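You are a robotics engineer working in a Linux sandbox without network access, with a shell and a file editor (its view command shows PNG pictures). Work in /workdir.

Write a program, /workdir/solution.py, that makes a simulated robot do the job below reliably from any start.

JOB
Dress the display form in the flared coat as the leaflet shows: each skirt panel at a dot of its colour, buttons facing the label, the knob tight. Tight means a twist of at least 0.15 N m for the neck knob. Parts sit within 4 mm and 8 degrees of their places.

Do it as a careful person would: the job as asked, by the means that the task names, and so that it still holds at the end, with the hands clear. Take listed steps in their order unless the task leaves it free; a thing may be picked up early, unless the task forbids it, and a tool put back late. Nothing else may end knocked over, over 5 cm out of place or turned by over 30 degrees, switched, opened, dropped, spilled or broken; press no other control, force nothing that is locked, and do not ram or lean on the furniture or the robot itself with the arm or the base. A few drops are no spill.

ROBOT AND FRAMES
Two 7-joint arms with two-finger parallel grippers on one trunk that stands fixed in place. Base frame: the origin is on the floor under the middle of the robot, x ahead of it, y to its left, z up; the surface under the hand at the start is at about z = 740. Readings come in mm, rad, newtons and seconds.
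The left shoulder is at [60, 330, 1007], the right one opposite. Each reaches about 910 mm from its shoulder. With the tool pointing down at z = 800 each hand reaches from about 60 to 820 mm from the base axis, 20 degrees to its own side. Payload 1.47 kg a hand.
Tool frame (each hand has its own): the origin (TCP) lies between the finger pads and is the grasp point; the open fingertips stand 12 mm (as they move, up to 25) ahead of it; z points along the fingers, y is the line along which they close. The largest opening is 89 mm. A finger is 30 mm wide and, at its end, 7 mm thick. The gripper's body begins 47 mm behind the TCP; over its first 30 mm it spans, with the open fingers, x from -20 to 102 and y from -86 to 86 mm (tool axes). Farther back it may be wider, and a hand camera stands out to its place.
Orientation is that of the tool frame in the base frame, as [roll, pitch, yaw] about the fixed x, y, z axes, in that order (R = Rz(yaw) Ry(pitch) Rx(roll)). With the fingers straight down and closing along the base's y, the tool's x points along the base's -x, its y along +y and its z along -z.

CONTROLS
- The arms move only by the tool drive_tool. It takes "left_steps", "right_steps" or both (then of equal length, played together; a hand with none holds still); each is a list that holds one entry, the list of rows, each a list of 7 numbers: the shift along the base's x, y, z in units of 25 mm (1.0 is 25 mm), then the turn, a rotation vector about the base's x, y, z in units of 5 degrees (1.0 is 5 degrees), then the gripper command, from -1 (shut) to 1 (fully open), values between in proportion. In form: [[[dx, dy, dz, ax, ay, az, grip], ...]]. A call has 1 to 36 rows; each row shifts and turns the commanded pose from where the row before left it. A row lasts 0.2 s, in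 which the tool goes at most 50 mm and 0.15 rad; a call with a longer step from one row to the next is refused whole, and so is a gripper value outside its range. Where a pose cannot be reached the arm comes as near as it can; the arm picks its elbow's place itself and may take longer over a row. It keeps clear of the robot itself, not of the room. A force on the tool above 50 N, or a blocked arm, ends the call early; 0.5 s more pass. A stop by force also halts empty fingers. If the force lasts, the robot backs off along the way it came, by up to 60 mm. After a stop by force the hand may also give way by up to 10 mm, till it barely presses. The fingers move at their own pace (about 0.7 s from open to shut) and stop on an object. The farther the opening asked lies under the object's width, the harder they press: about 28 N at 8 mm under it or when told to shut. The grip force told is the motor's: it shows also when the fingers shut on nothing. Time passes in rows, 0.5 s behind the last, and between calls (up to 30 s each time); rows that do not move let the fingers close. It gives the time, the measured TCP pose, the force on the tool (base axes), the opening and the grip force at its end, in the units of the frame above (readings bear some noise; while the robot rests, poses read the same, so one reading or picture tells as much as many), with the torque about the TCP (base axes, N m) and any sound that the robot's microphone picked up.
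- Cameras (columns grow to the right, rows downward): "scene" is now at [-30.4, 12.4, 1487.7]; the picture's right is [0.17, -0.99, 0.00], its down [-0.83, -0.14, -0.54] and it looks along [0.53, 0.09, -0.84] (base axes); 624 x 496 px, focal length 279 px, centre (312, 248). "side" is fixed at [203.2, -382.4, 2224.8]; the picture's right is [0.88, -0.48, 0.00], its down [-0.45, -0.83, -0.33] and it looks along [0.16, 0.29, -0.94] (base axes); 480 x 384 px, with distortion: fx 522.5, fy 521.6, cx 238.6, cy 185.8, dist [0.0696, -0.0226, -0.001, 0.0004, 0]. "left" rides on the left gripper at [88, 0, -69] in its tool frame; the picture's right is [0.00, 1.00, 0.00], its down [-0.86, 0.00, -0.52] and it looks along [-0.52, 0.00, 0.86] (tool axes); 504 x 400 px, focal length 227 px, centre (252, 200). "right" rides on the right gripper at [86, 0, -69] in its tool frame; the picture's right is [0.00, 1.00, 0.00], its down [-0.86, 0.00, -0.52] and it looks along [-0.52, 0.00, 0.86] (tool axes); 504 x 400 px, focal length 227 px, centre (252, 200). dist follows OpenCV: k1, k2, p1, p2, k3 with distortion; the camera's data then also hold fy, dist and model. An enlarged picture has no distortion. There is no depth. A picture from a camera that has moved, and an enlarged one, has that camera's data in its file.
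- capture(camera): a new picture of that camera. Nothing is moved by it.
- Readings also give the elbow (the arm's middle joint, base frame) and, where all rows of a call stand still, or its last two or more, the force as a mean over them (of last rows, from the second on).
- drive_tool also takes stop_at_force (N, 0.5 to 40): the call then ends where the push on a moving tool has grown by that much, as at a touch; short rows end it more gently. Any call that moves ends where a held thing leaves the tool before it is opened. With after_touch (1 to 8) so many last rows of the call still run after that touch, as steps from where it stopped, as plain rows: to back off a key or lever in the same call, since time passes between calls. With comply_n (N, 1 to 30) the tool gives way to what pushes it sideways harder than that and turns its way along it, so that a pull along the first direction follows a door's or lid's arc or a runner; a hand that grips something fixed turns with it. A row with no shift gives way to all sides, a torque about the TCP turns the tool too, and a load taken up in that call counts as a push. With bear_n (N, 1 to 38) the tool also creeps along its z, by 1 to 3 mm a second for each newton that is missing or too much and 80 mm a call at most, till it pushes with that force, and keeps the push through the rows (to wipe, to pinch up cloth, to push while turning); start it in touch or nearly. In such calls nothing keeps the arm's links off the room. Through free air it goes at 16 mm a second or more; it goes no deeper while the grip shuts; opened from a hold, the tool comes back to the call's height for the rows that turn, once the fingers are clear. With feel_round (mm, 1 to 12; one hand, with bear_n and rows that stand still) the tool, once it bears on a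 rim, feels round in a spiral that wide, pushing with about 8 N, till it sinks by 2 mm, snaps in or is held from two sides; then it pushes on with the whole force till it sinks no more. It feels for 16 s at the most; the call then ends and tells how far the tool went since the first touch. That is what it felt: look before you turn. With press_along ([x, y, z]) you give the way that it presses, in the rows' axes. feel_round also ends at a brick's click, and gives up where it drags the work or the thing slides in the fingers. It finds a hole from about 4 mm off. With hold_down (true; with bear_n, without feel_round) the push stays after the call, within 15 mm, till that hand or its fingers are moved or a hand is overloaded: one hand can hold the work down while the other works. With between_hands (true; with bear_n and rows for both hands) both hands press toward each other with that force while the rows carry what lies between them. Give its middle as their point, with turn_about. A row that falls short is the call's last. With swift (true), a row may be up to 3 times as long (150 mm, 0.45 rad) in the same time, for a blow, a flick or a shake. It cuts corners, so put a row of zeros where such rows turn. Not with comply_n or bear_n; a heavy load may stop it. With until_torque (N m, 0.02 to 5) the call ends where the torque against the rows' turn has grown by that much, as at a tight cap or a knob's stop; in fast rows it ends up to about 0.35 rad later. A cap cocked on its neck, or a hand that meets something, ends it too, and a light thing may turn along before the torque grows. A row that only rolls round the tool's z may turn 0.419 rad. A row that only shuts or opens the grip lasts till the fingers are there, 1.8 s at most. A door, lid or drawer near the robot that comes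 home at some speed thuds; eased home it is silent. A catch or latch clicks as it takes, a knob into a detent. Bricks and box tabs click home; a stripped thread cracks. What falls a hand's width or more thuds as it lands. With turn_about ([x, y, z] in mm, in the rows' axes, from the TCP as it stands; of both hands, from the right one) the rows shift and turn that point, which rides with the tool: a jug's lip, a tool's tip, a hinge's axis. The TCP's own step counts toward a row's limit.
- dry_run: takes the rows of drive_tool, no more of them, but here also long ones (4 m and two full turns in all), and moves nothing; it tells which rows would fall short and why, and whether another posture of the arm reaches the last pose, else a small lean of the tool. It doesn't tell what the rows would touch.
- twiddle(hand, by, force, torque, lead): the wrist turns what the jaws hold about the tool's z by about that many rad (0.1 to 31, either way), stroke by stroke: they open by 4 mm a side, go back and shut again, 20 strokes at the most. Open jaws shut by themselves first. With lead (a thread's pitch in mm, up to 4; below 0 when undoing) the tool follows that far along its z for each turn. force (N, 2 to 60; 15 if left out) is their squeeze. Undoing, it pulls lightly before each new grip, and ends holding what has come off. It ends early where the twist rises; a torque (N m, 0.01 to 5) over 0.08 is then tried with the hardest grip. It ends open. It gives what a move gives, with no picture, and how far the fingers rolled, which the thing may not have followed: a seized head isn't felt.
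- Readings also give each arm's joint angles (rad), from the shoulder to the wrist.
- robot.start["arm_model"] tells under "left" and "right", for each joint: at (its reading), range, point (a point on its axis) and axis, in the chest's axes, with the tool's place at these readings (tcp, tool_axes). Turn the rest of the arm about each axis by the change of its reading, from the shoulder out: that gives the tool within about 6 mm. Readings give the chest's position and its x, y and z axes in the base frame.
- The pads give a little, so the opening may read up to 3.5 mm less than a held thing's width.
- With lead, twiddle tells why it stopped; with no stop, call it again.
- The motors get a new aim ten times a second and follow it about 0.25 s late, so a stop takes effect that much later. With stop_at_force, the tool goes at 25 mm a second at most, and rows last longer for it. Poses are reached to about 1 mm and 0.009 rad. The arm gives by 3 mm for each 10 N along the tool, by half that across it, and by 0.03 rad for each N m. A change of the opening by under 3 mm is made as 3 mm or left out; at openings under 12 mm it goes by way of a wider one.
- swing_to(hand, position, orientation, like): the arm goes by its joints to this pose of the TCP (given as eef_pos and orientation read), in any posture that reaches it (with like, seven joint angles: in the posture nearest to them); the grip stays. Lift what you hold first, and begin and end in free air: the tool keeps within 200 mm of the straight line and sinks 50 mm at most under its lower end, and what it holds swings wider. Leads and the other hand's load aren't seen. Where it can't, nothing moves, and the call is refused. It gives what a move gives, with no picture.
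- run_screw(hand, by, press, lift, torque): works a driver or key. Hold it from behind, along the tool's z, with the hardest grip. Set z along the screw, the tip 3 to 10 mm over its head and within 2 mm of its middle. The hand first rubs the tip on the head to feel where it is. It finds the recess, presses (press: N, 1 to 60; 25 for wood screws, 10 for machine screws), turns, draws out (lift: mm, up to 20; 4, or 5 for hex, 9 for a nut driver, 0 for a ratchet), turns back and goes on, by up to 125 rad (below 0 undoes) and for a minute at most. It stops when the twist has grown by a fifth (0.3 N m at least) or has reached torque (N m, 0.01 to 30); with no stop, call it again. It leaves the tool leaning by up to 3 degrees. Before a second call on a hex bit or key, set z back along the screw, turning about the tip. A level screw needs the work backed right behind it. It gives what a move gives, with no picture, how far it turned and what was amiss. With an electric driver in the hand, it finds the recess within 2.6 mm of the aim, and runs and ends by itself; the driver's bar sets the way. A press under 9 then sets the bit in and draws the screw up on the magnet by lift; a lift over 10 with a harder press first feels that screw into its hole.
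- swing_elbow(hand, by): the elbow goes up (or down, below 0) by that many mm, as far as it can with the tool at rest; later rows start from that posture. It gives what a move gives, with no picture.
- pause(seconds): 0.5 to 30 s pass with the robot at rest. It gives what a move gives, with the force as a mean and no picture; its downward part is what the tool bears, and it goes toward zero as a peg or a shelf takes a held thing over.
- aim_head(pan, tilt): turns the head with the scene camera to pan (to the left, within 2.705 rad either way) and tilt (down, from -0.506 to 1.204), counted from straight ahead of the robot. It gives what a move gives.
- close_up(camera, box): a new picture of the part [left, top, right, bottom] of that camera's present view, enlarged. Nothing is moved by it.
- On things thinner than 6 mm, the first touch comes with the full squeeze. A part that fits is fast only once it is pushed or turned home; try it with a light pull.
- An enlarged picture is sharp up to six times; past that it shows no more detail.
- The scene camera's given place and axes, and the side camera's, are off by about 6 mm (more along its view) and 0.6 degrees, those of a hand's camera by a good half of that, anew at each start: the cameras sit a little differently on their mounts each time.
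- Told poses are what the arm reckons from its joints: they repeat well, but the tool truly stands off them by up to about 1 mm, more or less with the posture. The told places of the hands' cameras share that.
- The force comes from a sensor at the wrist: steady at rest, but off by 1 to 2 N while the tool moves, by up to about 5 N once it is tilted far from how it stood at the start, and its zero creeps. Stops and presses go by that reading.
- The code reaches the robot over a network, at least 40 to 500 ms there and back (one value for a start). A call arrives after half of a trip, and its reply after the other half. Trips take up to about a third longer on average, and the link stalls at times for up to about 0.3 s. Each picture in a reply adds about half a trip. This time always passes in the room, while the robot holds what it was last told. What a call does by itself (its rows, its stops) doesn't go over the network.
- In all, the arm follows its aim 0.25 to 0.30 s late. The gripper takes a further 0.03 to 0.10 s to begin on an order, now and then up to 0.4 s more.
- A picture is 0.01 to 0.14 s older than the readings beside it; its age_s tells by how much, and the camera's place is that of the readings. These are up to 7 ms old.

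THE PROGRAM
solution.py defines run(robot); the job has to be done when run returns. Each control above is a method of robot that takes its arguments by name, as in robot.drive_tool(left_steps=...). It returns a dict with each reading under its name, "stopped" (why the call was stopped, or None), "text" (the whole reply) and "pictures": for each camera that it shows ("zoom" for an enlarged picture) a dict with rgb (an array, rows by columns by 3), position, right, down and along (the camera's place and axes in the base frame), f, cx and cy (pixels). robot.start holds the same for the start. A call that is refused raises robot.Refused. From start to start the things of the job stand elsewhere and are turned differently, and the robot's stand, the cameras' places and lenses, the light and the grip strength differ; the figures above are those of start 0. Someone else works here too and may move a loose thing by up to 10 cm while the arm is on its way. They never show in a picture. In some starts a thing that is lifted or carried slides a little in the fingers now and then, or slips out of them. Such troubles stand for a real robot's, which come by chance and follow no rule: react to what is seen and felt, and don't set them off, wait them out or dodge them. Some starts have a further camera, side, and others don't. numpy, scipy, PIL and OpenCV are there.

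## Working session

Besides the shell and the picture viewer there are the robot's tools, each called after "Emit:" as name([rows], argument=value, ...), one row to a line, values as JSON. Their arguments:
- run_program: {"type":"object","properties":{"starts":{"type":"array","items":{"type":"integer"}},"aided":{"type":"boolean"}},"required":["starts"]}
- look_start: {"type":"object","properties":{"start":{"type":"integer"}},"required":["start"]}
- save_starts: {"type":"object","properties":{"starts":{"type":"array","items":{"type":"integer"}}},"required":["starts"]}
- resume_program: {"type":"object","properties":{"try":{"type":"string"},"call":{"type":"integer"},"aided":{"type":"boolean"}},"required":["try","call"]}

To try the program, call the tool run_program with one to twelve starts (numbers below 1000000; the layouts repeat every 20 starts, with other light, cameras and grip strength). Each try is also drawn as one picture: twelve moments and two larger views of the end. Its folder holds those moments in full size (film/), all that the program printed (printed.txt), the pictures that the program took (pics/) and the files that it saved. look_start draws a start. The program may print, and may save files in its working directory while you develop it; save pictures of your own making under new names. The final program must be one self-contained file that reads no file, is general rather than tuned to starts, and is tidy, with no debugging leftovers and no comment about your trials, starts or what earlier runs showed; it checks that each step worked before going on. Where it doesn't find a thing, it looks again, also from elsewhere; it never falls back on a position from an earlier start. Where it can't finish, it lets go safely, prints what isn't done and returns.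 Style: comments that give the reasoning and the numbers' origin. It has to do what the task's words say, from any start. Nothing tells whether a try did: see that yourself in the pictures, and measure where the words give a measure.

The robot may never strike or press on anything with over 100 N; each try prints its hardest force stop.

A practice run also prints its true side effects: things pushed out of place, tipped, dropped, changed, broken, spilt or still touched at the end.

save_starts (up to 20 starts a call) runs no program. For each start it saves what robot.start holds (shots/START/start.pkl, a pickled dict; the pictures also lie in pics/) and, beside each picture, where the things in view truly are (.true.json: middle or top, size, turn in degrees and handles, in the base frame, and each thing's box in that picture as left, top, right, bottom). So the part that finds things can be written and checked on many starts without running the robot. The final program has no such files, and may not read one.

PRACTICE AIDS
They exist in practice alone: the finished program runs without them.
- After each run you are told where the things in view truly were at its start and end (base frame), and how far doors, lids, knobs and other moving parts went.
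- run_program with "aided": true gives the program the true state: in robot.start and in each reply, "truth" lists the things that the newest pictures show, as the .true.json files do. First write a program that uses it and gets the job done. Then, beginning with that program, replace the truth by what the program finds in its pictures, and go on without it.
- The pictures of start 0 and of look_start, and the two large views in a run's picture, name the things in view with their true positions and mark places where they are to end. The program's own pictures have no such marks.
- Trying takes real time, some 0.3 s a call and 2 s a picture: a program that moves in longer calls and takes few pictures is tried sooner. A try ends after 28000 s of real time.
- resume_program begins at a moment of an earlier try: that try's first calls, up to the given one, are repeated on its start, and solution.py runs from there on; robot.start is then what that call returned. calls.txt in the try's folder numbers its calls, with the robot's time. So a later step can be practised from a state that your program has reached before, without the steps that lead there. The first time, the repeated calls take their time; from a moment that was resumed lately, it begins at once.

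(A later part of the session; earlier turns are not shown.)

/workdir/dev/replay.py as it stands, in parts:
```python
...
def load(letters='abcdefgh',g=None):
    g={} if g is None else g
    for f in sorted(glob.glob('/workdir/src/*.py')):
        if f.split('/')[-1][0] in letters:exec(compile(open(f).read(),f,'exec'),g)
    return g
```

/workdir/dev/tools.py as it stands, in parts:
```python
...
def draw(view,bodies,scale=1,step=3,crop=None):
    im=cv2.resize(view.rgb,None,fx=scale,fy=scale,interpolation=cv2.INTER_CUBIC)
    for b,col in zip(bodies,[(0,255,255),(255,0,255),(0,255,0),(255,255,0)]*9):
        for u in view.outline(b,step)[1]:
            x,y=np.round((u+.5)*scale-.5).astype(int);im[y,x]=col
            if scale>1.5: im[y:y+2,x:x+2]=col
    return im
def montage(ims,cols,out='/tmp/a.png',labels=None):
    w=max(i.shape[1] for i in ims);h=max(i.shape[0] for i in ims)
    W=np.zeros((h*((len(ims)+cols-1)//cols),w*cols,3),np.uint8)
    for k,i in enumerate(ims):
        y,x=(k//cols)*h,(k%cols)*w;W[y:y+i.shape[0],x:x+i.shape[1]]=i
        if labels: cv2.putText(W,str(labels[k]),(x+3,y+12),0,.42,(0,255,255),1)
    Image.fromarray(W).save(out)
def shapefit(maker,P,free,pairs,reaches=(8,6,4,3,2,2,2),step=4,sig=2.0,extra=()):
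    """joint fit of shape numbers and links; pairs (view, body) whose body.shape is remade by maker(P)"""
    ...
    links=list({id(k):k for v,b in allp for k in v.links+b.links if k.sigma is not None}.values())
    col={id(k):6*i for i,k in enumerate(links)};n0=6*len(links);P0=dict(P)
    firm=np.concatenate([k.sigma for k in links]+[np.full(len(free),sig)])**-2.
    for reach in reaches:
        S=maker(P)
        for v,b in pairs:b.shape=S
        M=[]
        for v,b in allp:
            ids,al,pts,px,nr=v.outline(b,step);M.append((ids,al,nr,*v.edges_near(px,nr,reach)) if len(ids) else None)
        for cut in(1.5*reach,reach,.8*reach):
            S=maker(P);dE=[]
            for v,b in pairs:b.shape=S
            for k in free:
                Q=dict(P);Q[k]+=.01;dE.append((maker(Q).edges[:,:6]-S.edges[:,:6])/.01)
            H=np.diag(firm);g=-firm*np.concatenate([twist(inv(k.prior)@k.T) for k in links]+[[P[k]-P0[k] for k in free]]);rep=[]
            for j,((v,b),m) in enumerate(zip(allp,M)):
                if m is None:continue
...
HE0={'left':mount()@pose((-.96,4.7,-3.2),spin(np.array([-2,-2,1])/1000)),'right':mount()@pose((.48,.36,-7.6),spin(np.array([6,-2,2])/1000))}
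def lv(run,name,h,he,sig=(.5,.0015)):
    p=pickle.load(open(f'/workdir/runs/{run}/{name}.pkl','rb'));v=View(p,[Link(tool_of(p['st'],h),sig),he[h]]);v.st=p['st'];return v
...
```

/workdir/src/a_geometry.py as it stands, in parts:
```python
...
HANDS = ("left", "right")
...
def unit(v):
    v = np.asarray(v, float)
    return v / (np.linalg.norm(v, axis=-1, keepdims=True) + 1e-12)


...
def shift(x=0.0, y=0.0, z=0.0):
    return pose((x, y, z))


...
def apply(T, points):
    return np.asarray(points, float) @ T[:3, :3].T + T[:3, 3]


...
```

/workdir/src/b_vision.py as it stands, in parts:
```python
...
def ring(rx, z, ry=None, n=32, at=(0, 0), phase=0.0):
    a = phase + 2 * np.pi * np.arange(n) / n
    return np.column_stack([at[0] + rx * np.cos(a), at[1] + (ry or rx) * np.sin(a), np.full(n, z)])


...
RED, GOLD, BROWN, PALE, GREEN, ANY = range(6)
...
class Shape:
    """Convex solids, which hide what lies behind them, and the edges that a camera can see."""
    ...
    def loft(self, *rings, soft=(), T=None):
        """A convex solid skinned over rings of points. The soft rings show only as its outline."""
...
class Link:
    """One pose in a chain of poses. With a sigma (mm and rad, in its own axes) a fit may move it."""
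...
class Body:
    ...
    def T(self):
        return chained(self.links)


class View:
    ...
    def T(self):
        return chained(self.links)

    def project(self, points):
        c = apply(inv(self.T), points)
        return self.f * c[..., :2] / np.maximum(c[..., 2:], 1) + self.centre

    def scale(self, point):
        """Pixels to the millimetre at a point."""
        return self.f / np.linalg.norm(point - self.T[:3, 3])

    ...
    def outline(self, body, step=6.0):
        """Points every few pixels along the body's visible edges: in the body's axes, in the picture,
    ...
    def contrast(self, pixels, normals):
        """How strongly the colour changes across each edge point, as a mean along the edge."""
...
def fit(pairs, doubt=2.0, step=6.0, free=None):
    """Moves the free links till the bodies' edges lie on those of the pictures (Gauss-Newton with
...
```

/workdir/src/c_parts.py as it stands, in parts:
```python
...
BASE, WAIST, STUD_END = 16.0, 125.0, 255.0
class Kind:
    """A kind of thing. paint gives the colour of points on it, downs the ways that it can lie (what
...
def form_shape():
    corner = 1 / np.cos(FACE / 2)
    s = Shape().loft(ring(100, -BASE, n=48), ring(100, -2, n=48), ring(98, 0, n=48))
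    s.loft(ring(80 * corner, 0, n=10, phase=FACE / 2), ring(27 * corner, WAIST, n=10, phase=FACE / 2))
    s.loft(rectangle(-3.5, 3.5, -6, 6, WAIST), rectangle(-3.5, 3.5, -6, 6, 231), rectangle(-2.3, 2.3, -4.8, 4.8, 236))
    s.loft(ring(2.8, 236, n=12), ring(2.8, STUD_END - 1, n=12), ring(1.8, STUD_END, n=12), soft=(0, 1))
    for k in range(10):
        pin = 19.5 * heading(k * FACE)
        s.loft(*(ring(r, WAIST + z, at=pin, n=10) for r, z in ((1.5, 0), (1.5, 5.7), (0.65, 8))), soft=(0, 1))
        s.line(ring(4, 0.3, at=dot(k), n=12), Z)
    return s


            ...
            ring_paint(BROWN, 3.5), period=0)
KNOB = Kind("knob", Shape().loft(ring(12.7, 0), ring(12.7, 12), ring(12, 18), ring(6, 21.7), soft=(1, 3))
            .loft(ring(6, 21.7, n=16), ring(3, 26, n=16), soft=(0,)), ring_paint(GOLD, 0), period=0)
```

View /tmp/a.png

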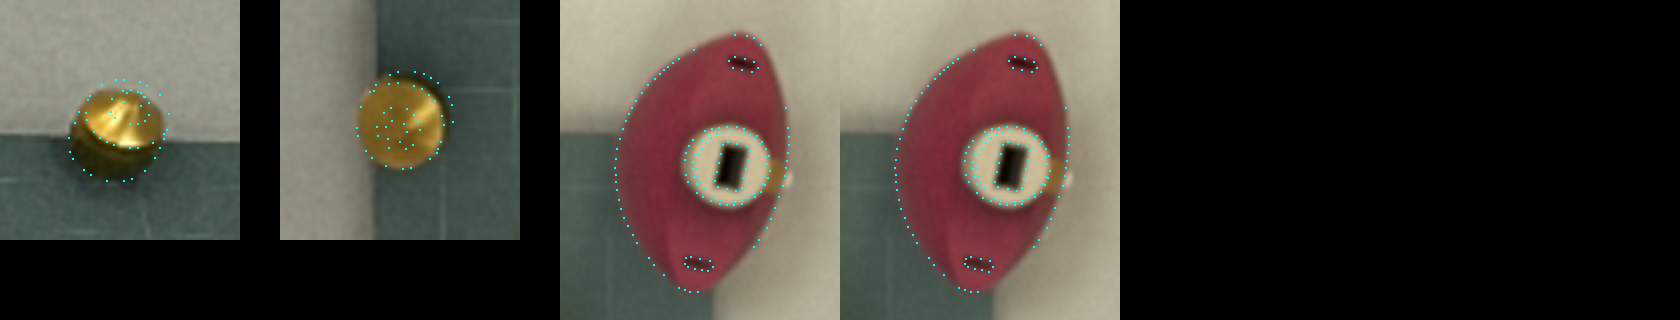

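```bash
cd /workdir && ls runs/006_start0/*.pkl | xargs -n1 basename | tr '\n' ' '; cat dev/fitrings.py; cat dev/explore.py
```

```text
belt0.pkl belt1.pkl belt2.pkl bod0.pkl bod1.pkl bod2.pkl bod3.pkl bod4.pkl bod5.pkl bodtop0.pkl bodtop1.pkl disc0.pkl disc1.pkl disc2.pkl g0.pkl g1.pkl g2.pkl g3.pkl g4.pkl g5.pkl gz0.pkl gz1.pkl gz2.pkl gz3.pkl gz4.pkl gz5.pkl knob0.pkl knob1.pkl knob2.pkl own2.pkl own3.pkl own4.pkl pan0.pkl pan1.pkl pan2.pkl pan3.pkl pan4.pkl pan5.pkl pan6.pkl red0.pkl red1.pkl slv0.pkl slv2.pkl slv3.pkl slv4.pkl tab0.pkl tab1.pkl tab2.pkl exec(open('/workdir/dev/tools.py').read())
he={h:Link(HE0[h]) for h in HANDS};RUN='006_start0'
def ringpart(p):
    s=Shape()
    s.loft(ring(p['r0'],0),ring(p['r1'],p['h']-p['cz']),ring(p['r2'],p['h']))
    s.line(ring(p['ri'],p['h']),Z)
    return s
def knob(p):
    s=Shape()
    s.loft(ring(p['ra'],0,n=24),ring(p['r0'],p['z0'],n=24),ring(p['r0'],p['z1'],n=24),ring(p['r2'],p['z2'],n=24),ring(p['r3'],p['z3'],n=24),hide=(1,4))
    s.loft(ring(p['r3'],p['z3'],n=24),ring(p['r4'],p['z4'],n=24),hide=(0,))
    return s
ims=[]
def go(maker,P,T,N,sig):
    b=Body(maker(P),Link(T,sig));V=[lv(RUN,n,'right',he) for n in N];pairs=[(v,b) for v in V]
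    fit(pairs,(25,18,12,8))
    shapefit(maker,P,list(P),pairs,reaches=(10,8,6,4,3,3,2,2));print(b.T)
    ims.extend(draw(v,[b],1) for v in V)
go(ringpart,dict(r0=15,r1=15,h=9,cz=1,r2=14.5,ri=3.6),shift(530,-305,749),['disc0','disc1','disc2'],(3,3,.2,.001,.001,.001))
go(ringpart,dict(r0=16,r1=16,h=12,cz=1,r2=15.5,ri=12),shift(644,-308,749),['knob0','knob1','knob2'],(3,3,.2,.001,.001,.001))
go(knob,dict(ra=11,r0=12,z0=1,z1=12,r2=11,z2=16,r3=5,z3=20,r4=2.5,z4=25),shift(645,-245,749),['knob0','knob1','knob2'],(3,3,.2,.001,.001,.001))
best=None
for az in range(0,360,30):
    b=Body(ringpart(dict(r0=29,r1=29,h=12,cz=3,r2=27.5,ri=8)),Link(pose((320,-313,754),spin(heading(az*DEG)*17*DEG))@shift(0,0,-6),(3,.1)));pairs=[(lv(RUN,n,'right',he),b) for n in['belt0','belt1','belt2']]
    r=fit(pairs,(25,18,12,8,4,2));s=np.mean([x[0] for x in r])
    if best is None or s>best[0]:best=(s,b.T)
go(ringpart,dict(r0=29,r1=29,h=12,cz=3,r2=27.5,ri=8),best[1],['belt0','belt1','belt2'],(3,.1))
montage(ims,3)
import pickle
from PIL import Image
np.set_printoptions(precision=2,suppress=True,linewidth=170)
def xsave(rig,p,name):
    p=dict(p);p['st']={k:v for k,v in rig.now.items() if k not in('pictures','truth','arm_model')}
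    Image.fromarray(p['rgb']).save(name+'.png');pickle.dump(p,open(name+'.pkl','wb'))
def xcap(rig,h,name,P=None,half=None):
    if P is None: p=rig.call('capture',camera=h)['pictures'][h]
    else:
        a=rig.arms[h];c=apply(inv(a.tool@a.mount.T),P);u=227.3*c[:2]/c[2]+[252,200];r=max(42,227.3*half/c[2])
        bx=np.clip([u[0]-r,u[1]-r*.794,u[0]+r,u[1]+r*.794],0,[504,400,504,400])
        p=rig.call('close_up',camera=h,box=[int(b) for b in bx])['pictures']['zoom']
    xsave(rig,p,name);return p
def xview(rig,h,P,dist,az,el,obs,rolls=range(0,360,30)):
    a=rig.arms[h];n=heading(az*DEG,el*DEG);best=None
    for r in rolls:
        C=pose(np.array(P)+dist*n,axes(-n,np.cross(Z+[1e-3,0,0],n)))@turn(Z,r*DEG);T=C@inv(a.mount.T)
        if clearance(carried(np.vstack([hand_balls(a.width),a.load]),T[:3,:3],T[:3,3]),obs)<15:continue
        for q,c in a.best_postures(T,obs,a.q):
            if best is None or c<best[1]:best=(q,c)
    if best is None:print('no view',h,P,az,el);return False
    try:a.swing(best[0],obs)
    except Failed as e:print('FAILED',e);return False
    return True
def xobs(F,extra=()):
    F=np.array([*F,749.])
    return [lambda p:p[...,2]-765,column(pose(F),100,27,150),column(pose(F),10,10,272),block(pose(F+[60,365,60]),np.array([15,60,60])),
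      block(pose(F+[310,0,100]),np.array([140,260,130])),column(pose(F+[250,430,0]),110,110,120),*extra]
```

```bash
cd /workdir && cat > /tmp/k.py <<'E'
exec(open('/workdir/dev/tools.py').read())
he={h:Link(HE0[h]) for h in HANDS}
V=[lv('006_start0',n,'right',he) for n in ['knob0','knob1','knob2']]
b=Body(KNOB.shape,Link(shift(645,-245,749),(3,3,.2,.001,.001,.001)))
print(fit([(v,b) for v in V],6),b.T[:3,3])
ims=[]
for k in (0,1):
  for v in V:
    im=draw(v,[b][:k],3,5);u=(v.project(apply(b.T,(0,0,12)))*3).astype(int);im=np.pad(im,((300,300),(300,300),(0,0)));ims.append(im[u[1]+50:u[1]+550,u[0]+50:u[0]+550])
montage(ims,3)
for v in V: print(unit(v.T[:3,3]-b.T[:3,3]),v.scale(b.T[:3,3]))
E
python /tmp/k.py
```

```text
[(0.7416666666666667, 120), (0.75, 104), (0.7272727272727273, 110)] [ 641.905 -248.382  748.999]
[-0.234 -0.089  0.968] 3.809333474177088
[-0.836 -0.081  0.542] 3.9449514414162947
[-0.518  0.558  0.648] 4.1299075929547255
```

View /tmp/a.png

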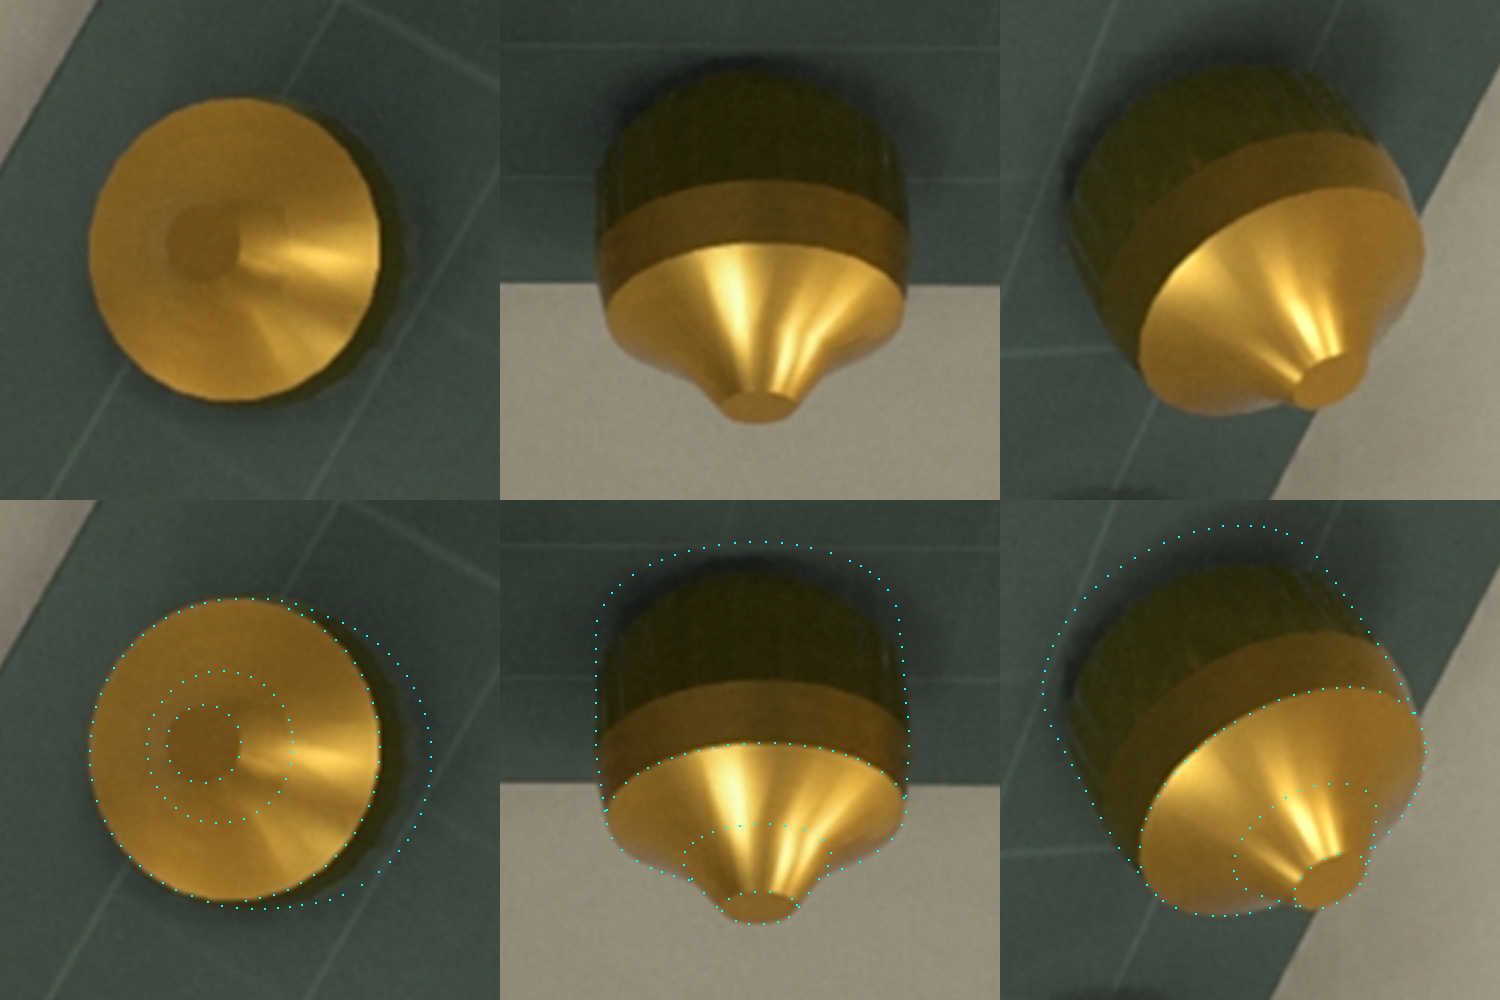

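```bash
cd /workdir && python - <<'E'
p='dev/tools.py';s=open(p).read()
s=s.replace("ids,al,pts,px,nr=v.outline(b,step)","ids,al,pts,px,nr=outline_ids(v,b,step)")
s+='''
import inspect,textwrap
_src=open('/workdir/src/b_vision.py').read()
_src=textwrap.dedent(_src[_src.index('    def outline('):_src.index('    def contrast(')]).replace('def outline(','def outline_ids(').replace('return points[keep]','return ids[keep],along[keep],points[keep]')
exec(_src)
'''
open(p,'w').write(s)
E
cat > /tmp/k.py <<'E'
exec(open('/workdir/dev/tools.py').read())
he={h:Link(HE0[h]) for h in HANDS}
V=[lv('006_start0',n,'right',he) for n in ['knob0','knob1','knob2']]
def knob(p):
    s=Shape().loft(ring(p['r0'],0),ring(p['ra'],p['za']),ring(p['r1'],p['z1']),ring(p['r2'],p['z2']),ring(p['r3'],p['z3']),soft=(1,4))
    s.loft(ring(p['r3'],p['z3']-.3,n=16),ring(p['r4'],p['z4'],n=16))
    s.edges[64:96,12]=1
    return s
P=dict(r0=9.5,ra=11.5,za=3,r1=12.6,z1=12,r2=12,z2=18,r3=6,z3=21.7,r4=3,z4=26)
b=Body(knob(P),Link(shift(641.9,-248.4,749),(3,3,.2,.001,.001,.001)))
pairs=[(v,b) for v in V]
shapefit(knob,P,list(P),pairs,reaches=(6,6,4,3,3,2,2))
ims=[]
for v in V:
    v.rgb=np.uint8(255*(v.rgb/255.)**.55)
    im=draw(v,[b],3,5);u=(v.project(apply(b.T,(0,0,12)))*3).astype(int);im=np.pad(im,((300,300),(300,300),(0,0)));ims.append(im[u[1]+50:u[1]+550,u[0]+50:u[0]+550])
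montage(ims,3)
E
python /tmp/k.py
```

```text
r0=8.29(0.36) ra=10.89(0.07) za=2.61(0.31) r1=12.80(0.04) z1=12.94(0.28) r2=11.97(0.03) z2=18.08(0.27) r3=6.42(0.36) z3=21.62(0.52) r4=2.97(0.03) z4=26.10(0.27)
share [0.93 0.93 0.91]
```

View /tmp/a.png

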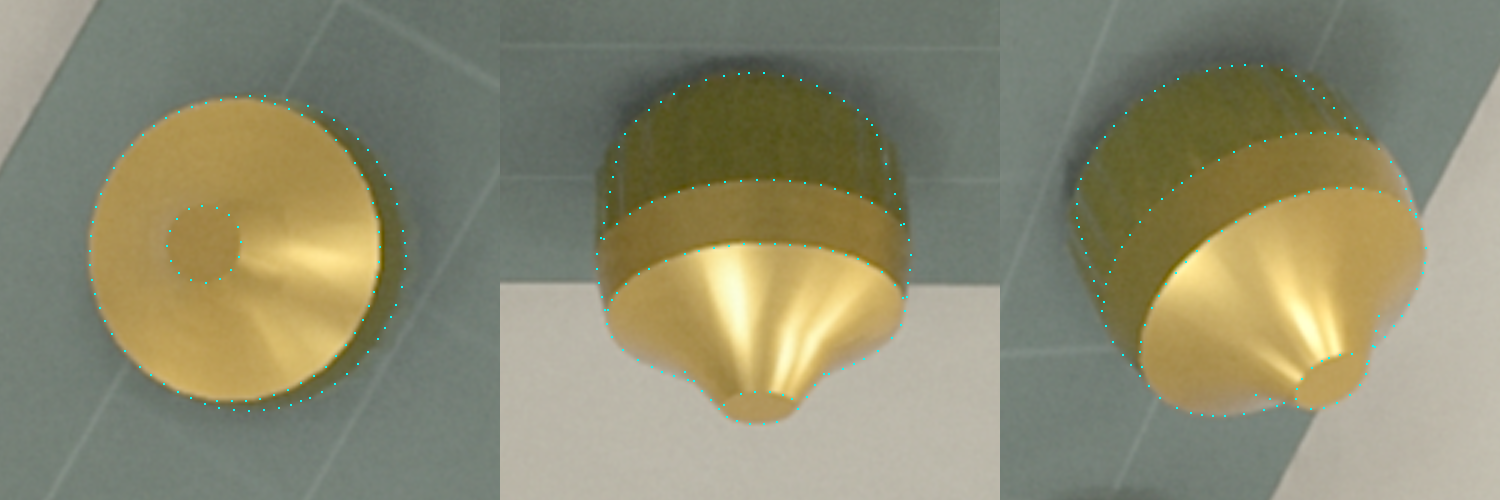

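```bash
cd /workdir && python - <<'E'
p='src/c_parts.py';s=open(p).read()
i=s.index('KNOB = Kind(')
s=s[:i]+'''KNOB = Kind("knob", Shape().loft(ring(8.3, 0), ring(10.9, 2.6), ring(12.6, 5.5), ring(12.8, 13), ring(12, 18.1),
                                 ring(6.4, 21.6), soft=(1, 2, 5)).loft(ring(6.4, 21.3, n=16), ring(3, 26.1, n=16)),
            lambda x, y, z: np.where(z > 13, GOLD, ANY), period=0)      # its lower half mirrors the mat
'''
s=s.replace("s.loft(ring(2.8, 236, n=12)","s.loft(ring(2.8, 235.5, n=12)").replace("ring(1.8, STUD_END, n=12), soft=(0, 1))","ring(1.8, STUD_END, n=12), soft=(1,))")
s=s.replace("for r, z in ((1.5, 0), (1.5, 5.7), (0.65, 8))), soft=(0, 1))","for r, z in ((1.5, -0.5), (1.5, 5.7), (0.65, 8))), soft=(1,))")
open(p,'w').write(s)
E
python /tmp/d.py | tail -2; cat shots/0/pics/*scene.true.json | head -c 1500; ls shots/0/pics
```

```text
[ 710.118 -364.071  762.586] 1.0 0.7382446370554321
[ 708.446 -363.254  762.28 ] 0.84 0.8433275747311844
{"time_s": 0.0, "things": [{"name": "skirt panel", "centre": [358.0, 323.0, 755.0], "size": [50.0, 76.0, 123.0], "yaw": 180.0, "tilt": 62, "foot_top_z": [692.0, 817.0], "box": [210, 253, 257, 268]}, {"name": "skirt panel", "centre": [424.0, 323.0, 755.0], "size": [50.0, 76.0, 123.0], "yaw": 180.0, "tilt": 62, "foot_top_z": [692.0, 817.0], "box": [218, 236, 263, 250]}, {"name": "skirt panel", "centre": [490.0, 323.0, 755.0], "size": [50.0, 76.0, 123.0], "yaw": 180.0, "tilt": 62, "foot_top_z": [692.0, 817.0], "box": [225, 220, 268, 233]}, {"name": "skirt panel", "centre": [556.0, 323.0, 755.0], "size": [50.0, 76.0, 123.0], "yaw": 180.0, "tilt": 62, "foot_top_z": [692.0, 817.0], "box": [232, 205, 274, 217]}, {"name": "skirt panel", "centre": [622.0, 323.0, 755.0], "size": [50.0, 76.0, 123.0], "yaw": 180.0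, "tilt": 62, "foot_top_z": [692.0, 817.0], "box": [238, 193, 278, 203]}, {"name": "skirt panel", "centre": [358.0, -103.0, 755.0], "size": [50.0, 76.0, 123.0], "yaw": 0.0, "tilt": 62, "foot_top_z": [692.0, 817.0], "box": [350, 277, 401, 297]}, {"name": "skirt panel", "centre": [424.0, -103.0, 755.0], "size": [50.0, 76.0, 123.0], "yaw": 0.0, "tilt": 62, "foot_top_z": [692.0, 817.0], "box": [352, 258, 401, 277]}, {"name": "skirt panel", "centre": [490.0, -103.0, 755.0], "size": [50.0, 76.0, 123.0], "yaw": 0.0, "tilt": 62, "foot_top_z": [692.0, 817.0], "box": [354, 240, 401, 258]}, {"name": "skirt panel", "centre": [556.0, -103.0, 755.0], "size": [50.0, 76.0, 123.0], "yaw": 0.0, "000_left.json
000_left.png
000_left.true.json
000_right.json
000_right.png
000_right.true.json
000_scene.json
000_scene.png
000_scene.true.json
000_side.json
000_side.png
000_side.true.json
```

View /tmp/a.png

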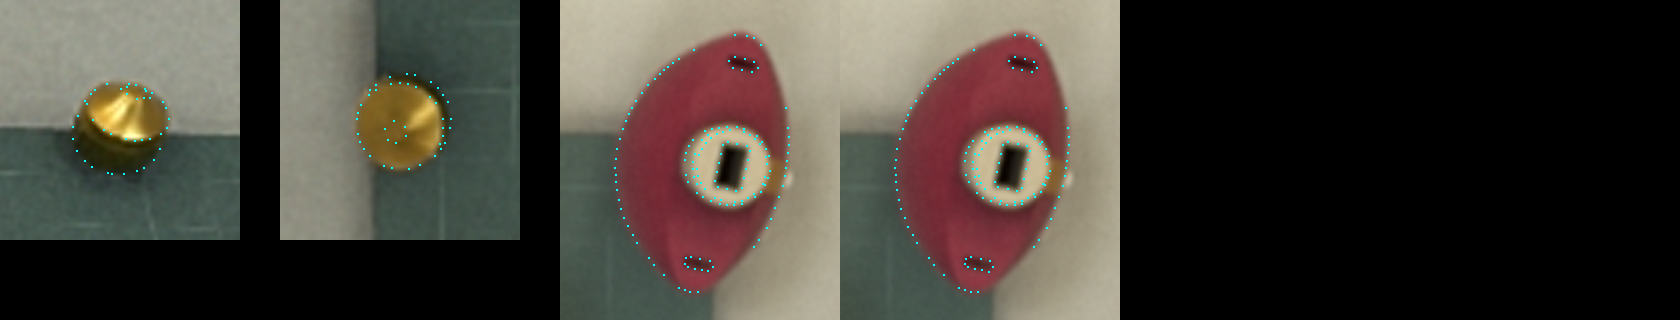

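```bash
cd /workdir && grep -il "form" runs/*/printed.txt | head; python - <<'E'
import pickle,json,numpy as np
s=pickle.load(open('shots/0/start.pkl','rb'))
print(s['arm_model']['left']['range']);print([k for k in s])
for n in (0,9):
  for t in json.load(open(f'shots/{n}/pics/000_scene.true.json'))['things']:
    if 'panel' not in t['name']:print({k:v for k,v in t.items() if k!='box'})
E
ls shots; cat dev/det.py | head -40
```

```text
runs/008_start14/printed.txt
[[-3.05433, 3.05433], [-2.02458, 2.05949], [-3.05433, 3.05433], [-0.05236, 3.15905], [-3.05433, 3.05433], [-1.65806, 3.10669], [-3.05433, 3.05433]]
['stopped', 'text', 'time', 'left_eef_pos', 'left_orientation', 'left_contact_force', 'left_wrist_torque', 'left_width', 'left_grasp_force', 'left_joint angles', 'left_elbow', 'right_eef_pos', 'right_orientation', 'right_contact_force', 'right_wrist_torque', 'right_width', 'right_grasp_force', 'right_joint angles', 'right_elbow', 'chest position', 'chest axes', 'head pan, tilt', 'pictures', 'arm_model']
{'name': 'coat sleeve', 'centre': [570.0, 507.0, 816.0], 'size': [52.0, 21.0, 102.0], 'yaw': 90.0, 'tilt': 1, 'foot_top_z': [764.0, 867.0]}
{'name': 'coat sleeve', 'centre': [570.0, 443.0, 816.0], 'size': [52.0, 21.0, 102.0], 'yaw': -90.0, 'tilt': 1, 'foot_top_z': [764.0, 867.0]}
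{'name': 'waist belt', 'centre': [320.0, -313.0, 754.0], 'size': [58.0, 58.0, 12.0], 'yaw': -35.0, 'tilt': 17, 'foot_top_z': [737.0, 771.0]}
{'name': 'coat bodice', 'centre': [337.0, 472.0, 799.0], 'size': [80.0, 55.0, 100.0], 'yaw': 92.0, 'tilt': 0, 'foot_top_z': [749.0, 849.0]}
{'name': 'stand collar', 'centre': [644.0, -308.0, 755.0], 'size': [32.0, 32.0, 12.0], 'yaw': -28.0, 'tilt': 0, 'foot_top_z': [749.0, 761.0]}
{'name': 'neck disc', 'centre': [530.0, -305.0, 753.0], 'size': [30.0, 30.0, 9.0], 'yaw': -5.0, 'tilt': 0, 'foot_top_z': [749.0, 758.0]}
{'name': 'coat sleeve', 'centre': [670.0, 457.0, 816.0], 'size': [52.0, 21.0, 102.0], 'yaw': 90.0, 'tilt': 1, 'foot_top_z': [764.0, 867.0]}
{'name': 'coat sleeve', 'centre': [670.0, 393.0, 816.0], 'size': [52.0, 21.0, 102.0], 'yaw': -90.0, 'tilt': 1, 'foot_top_z': [764.0, 867.0]}
{'name': 'waist belt', 'centre': [756.0, -389.0, 752.0], 'size': [58.0, 58.0, 12.0], 'yaw': -99.0, 'tilt': 12, 'foot_top_z': [738.0, 766.0]}
{'name': 'coat bodice', 'centre': [837.0, 369.0, 767.0], 'size': [80.0, 55.0, 100.0], 'yaw': -99.0, 'tilt': 88, 'foot_top_z': [724.0, 810.0]}
{'name': 'stand collar', 'centre': [505.0, -385.0, 753.0], 'size': [32.0, 32.0, 12.0], 'yaw': -98.0, 'tilt': 31, 'foot_top_z': [739.0, 767.0]}
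{'name': 'neck disc', 'centre': [527.0, -305.0, 753.0], 'size': [30.0, 30.0, 9.0], 'yaw': -50.0, 'tilt': 0, 'foot_top_z': [749.0, 758.0]}
0
1
10
11
12
13
14
15
16
17
18
19
2
3
4
5
6
7
8
9
exec(open('/workdir/dev/tools.py').read())
import time,json
def cast_of(rgb):
    t=tints(cv2.blur(rgb,(5,5))[::3,::3]).reshape(-1,3);t=t[t[:,2]>3.6]
    return np.median(t[t[:,0]<np.percentile(t[:,0],2)+.06],0)-MAT_TINT
ims=[]
for s in map(int,sys.argv[1:]):
    for i in(0,1):
        p=pickle.load(open(f'runs/007_start{s}/scene{i}.pkl','rb'));v=View(p,[Link(camera_pose(p))],cast=cast_of(p['rgb']))
        im=v.rgb.copy();print(s,i,v.cast,v.f)
        for kind in ([FORM,RACK,BODICE,PANELS[RED]] if i==0 else [PANELS[PALE],BELT,COLLAR,DISC,KNOB]):
            t=time.time();C=[]
            for x in(360,600,840):
                for y in([120,360,600] if i==0 else [-480,-240,0]):
                    C+=colour_search(v,kind,kind.rests if kind is BODICE else kind.rests[:1],np.array([x,y,749.]),125)
            C.sort(key=lambda c:-c[0]);K=[]
            for sc,T in C:
                m=apply(T,kind.middle)
                if all(np.linalg.norm(m-k[2])>20 for k in K):K.append((sc,T,m))
            n=5 if 'panel' in kind.name else 1;out=[]
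            for j,(sc,T,m) in enumerate(K[:n+2]):
                b=Body(kind.shape,Link(pose(m),(5,5,3,.02,.02,.1)),pose(-m)@T);slide(v,b,b.links[0],4);r=fit([(v,b)],4,4)
                out.append(f'{sc:.2f}/{r[0][0]:.2f}@{m[0]:.0f},{m[1]:.0f}')
                for u in v.outline(b,2)[1].round().astype(int):im[u[1],u[0]]=(0,255,255) if j<n else (255,0,255)
            print('  ',kind.name,f'{time.time()-t:.1f}s',*out)
        ims.append(im)
montage(ims,2)
```

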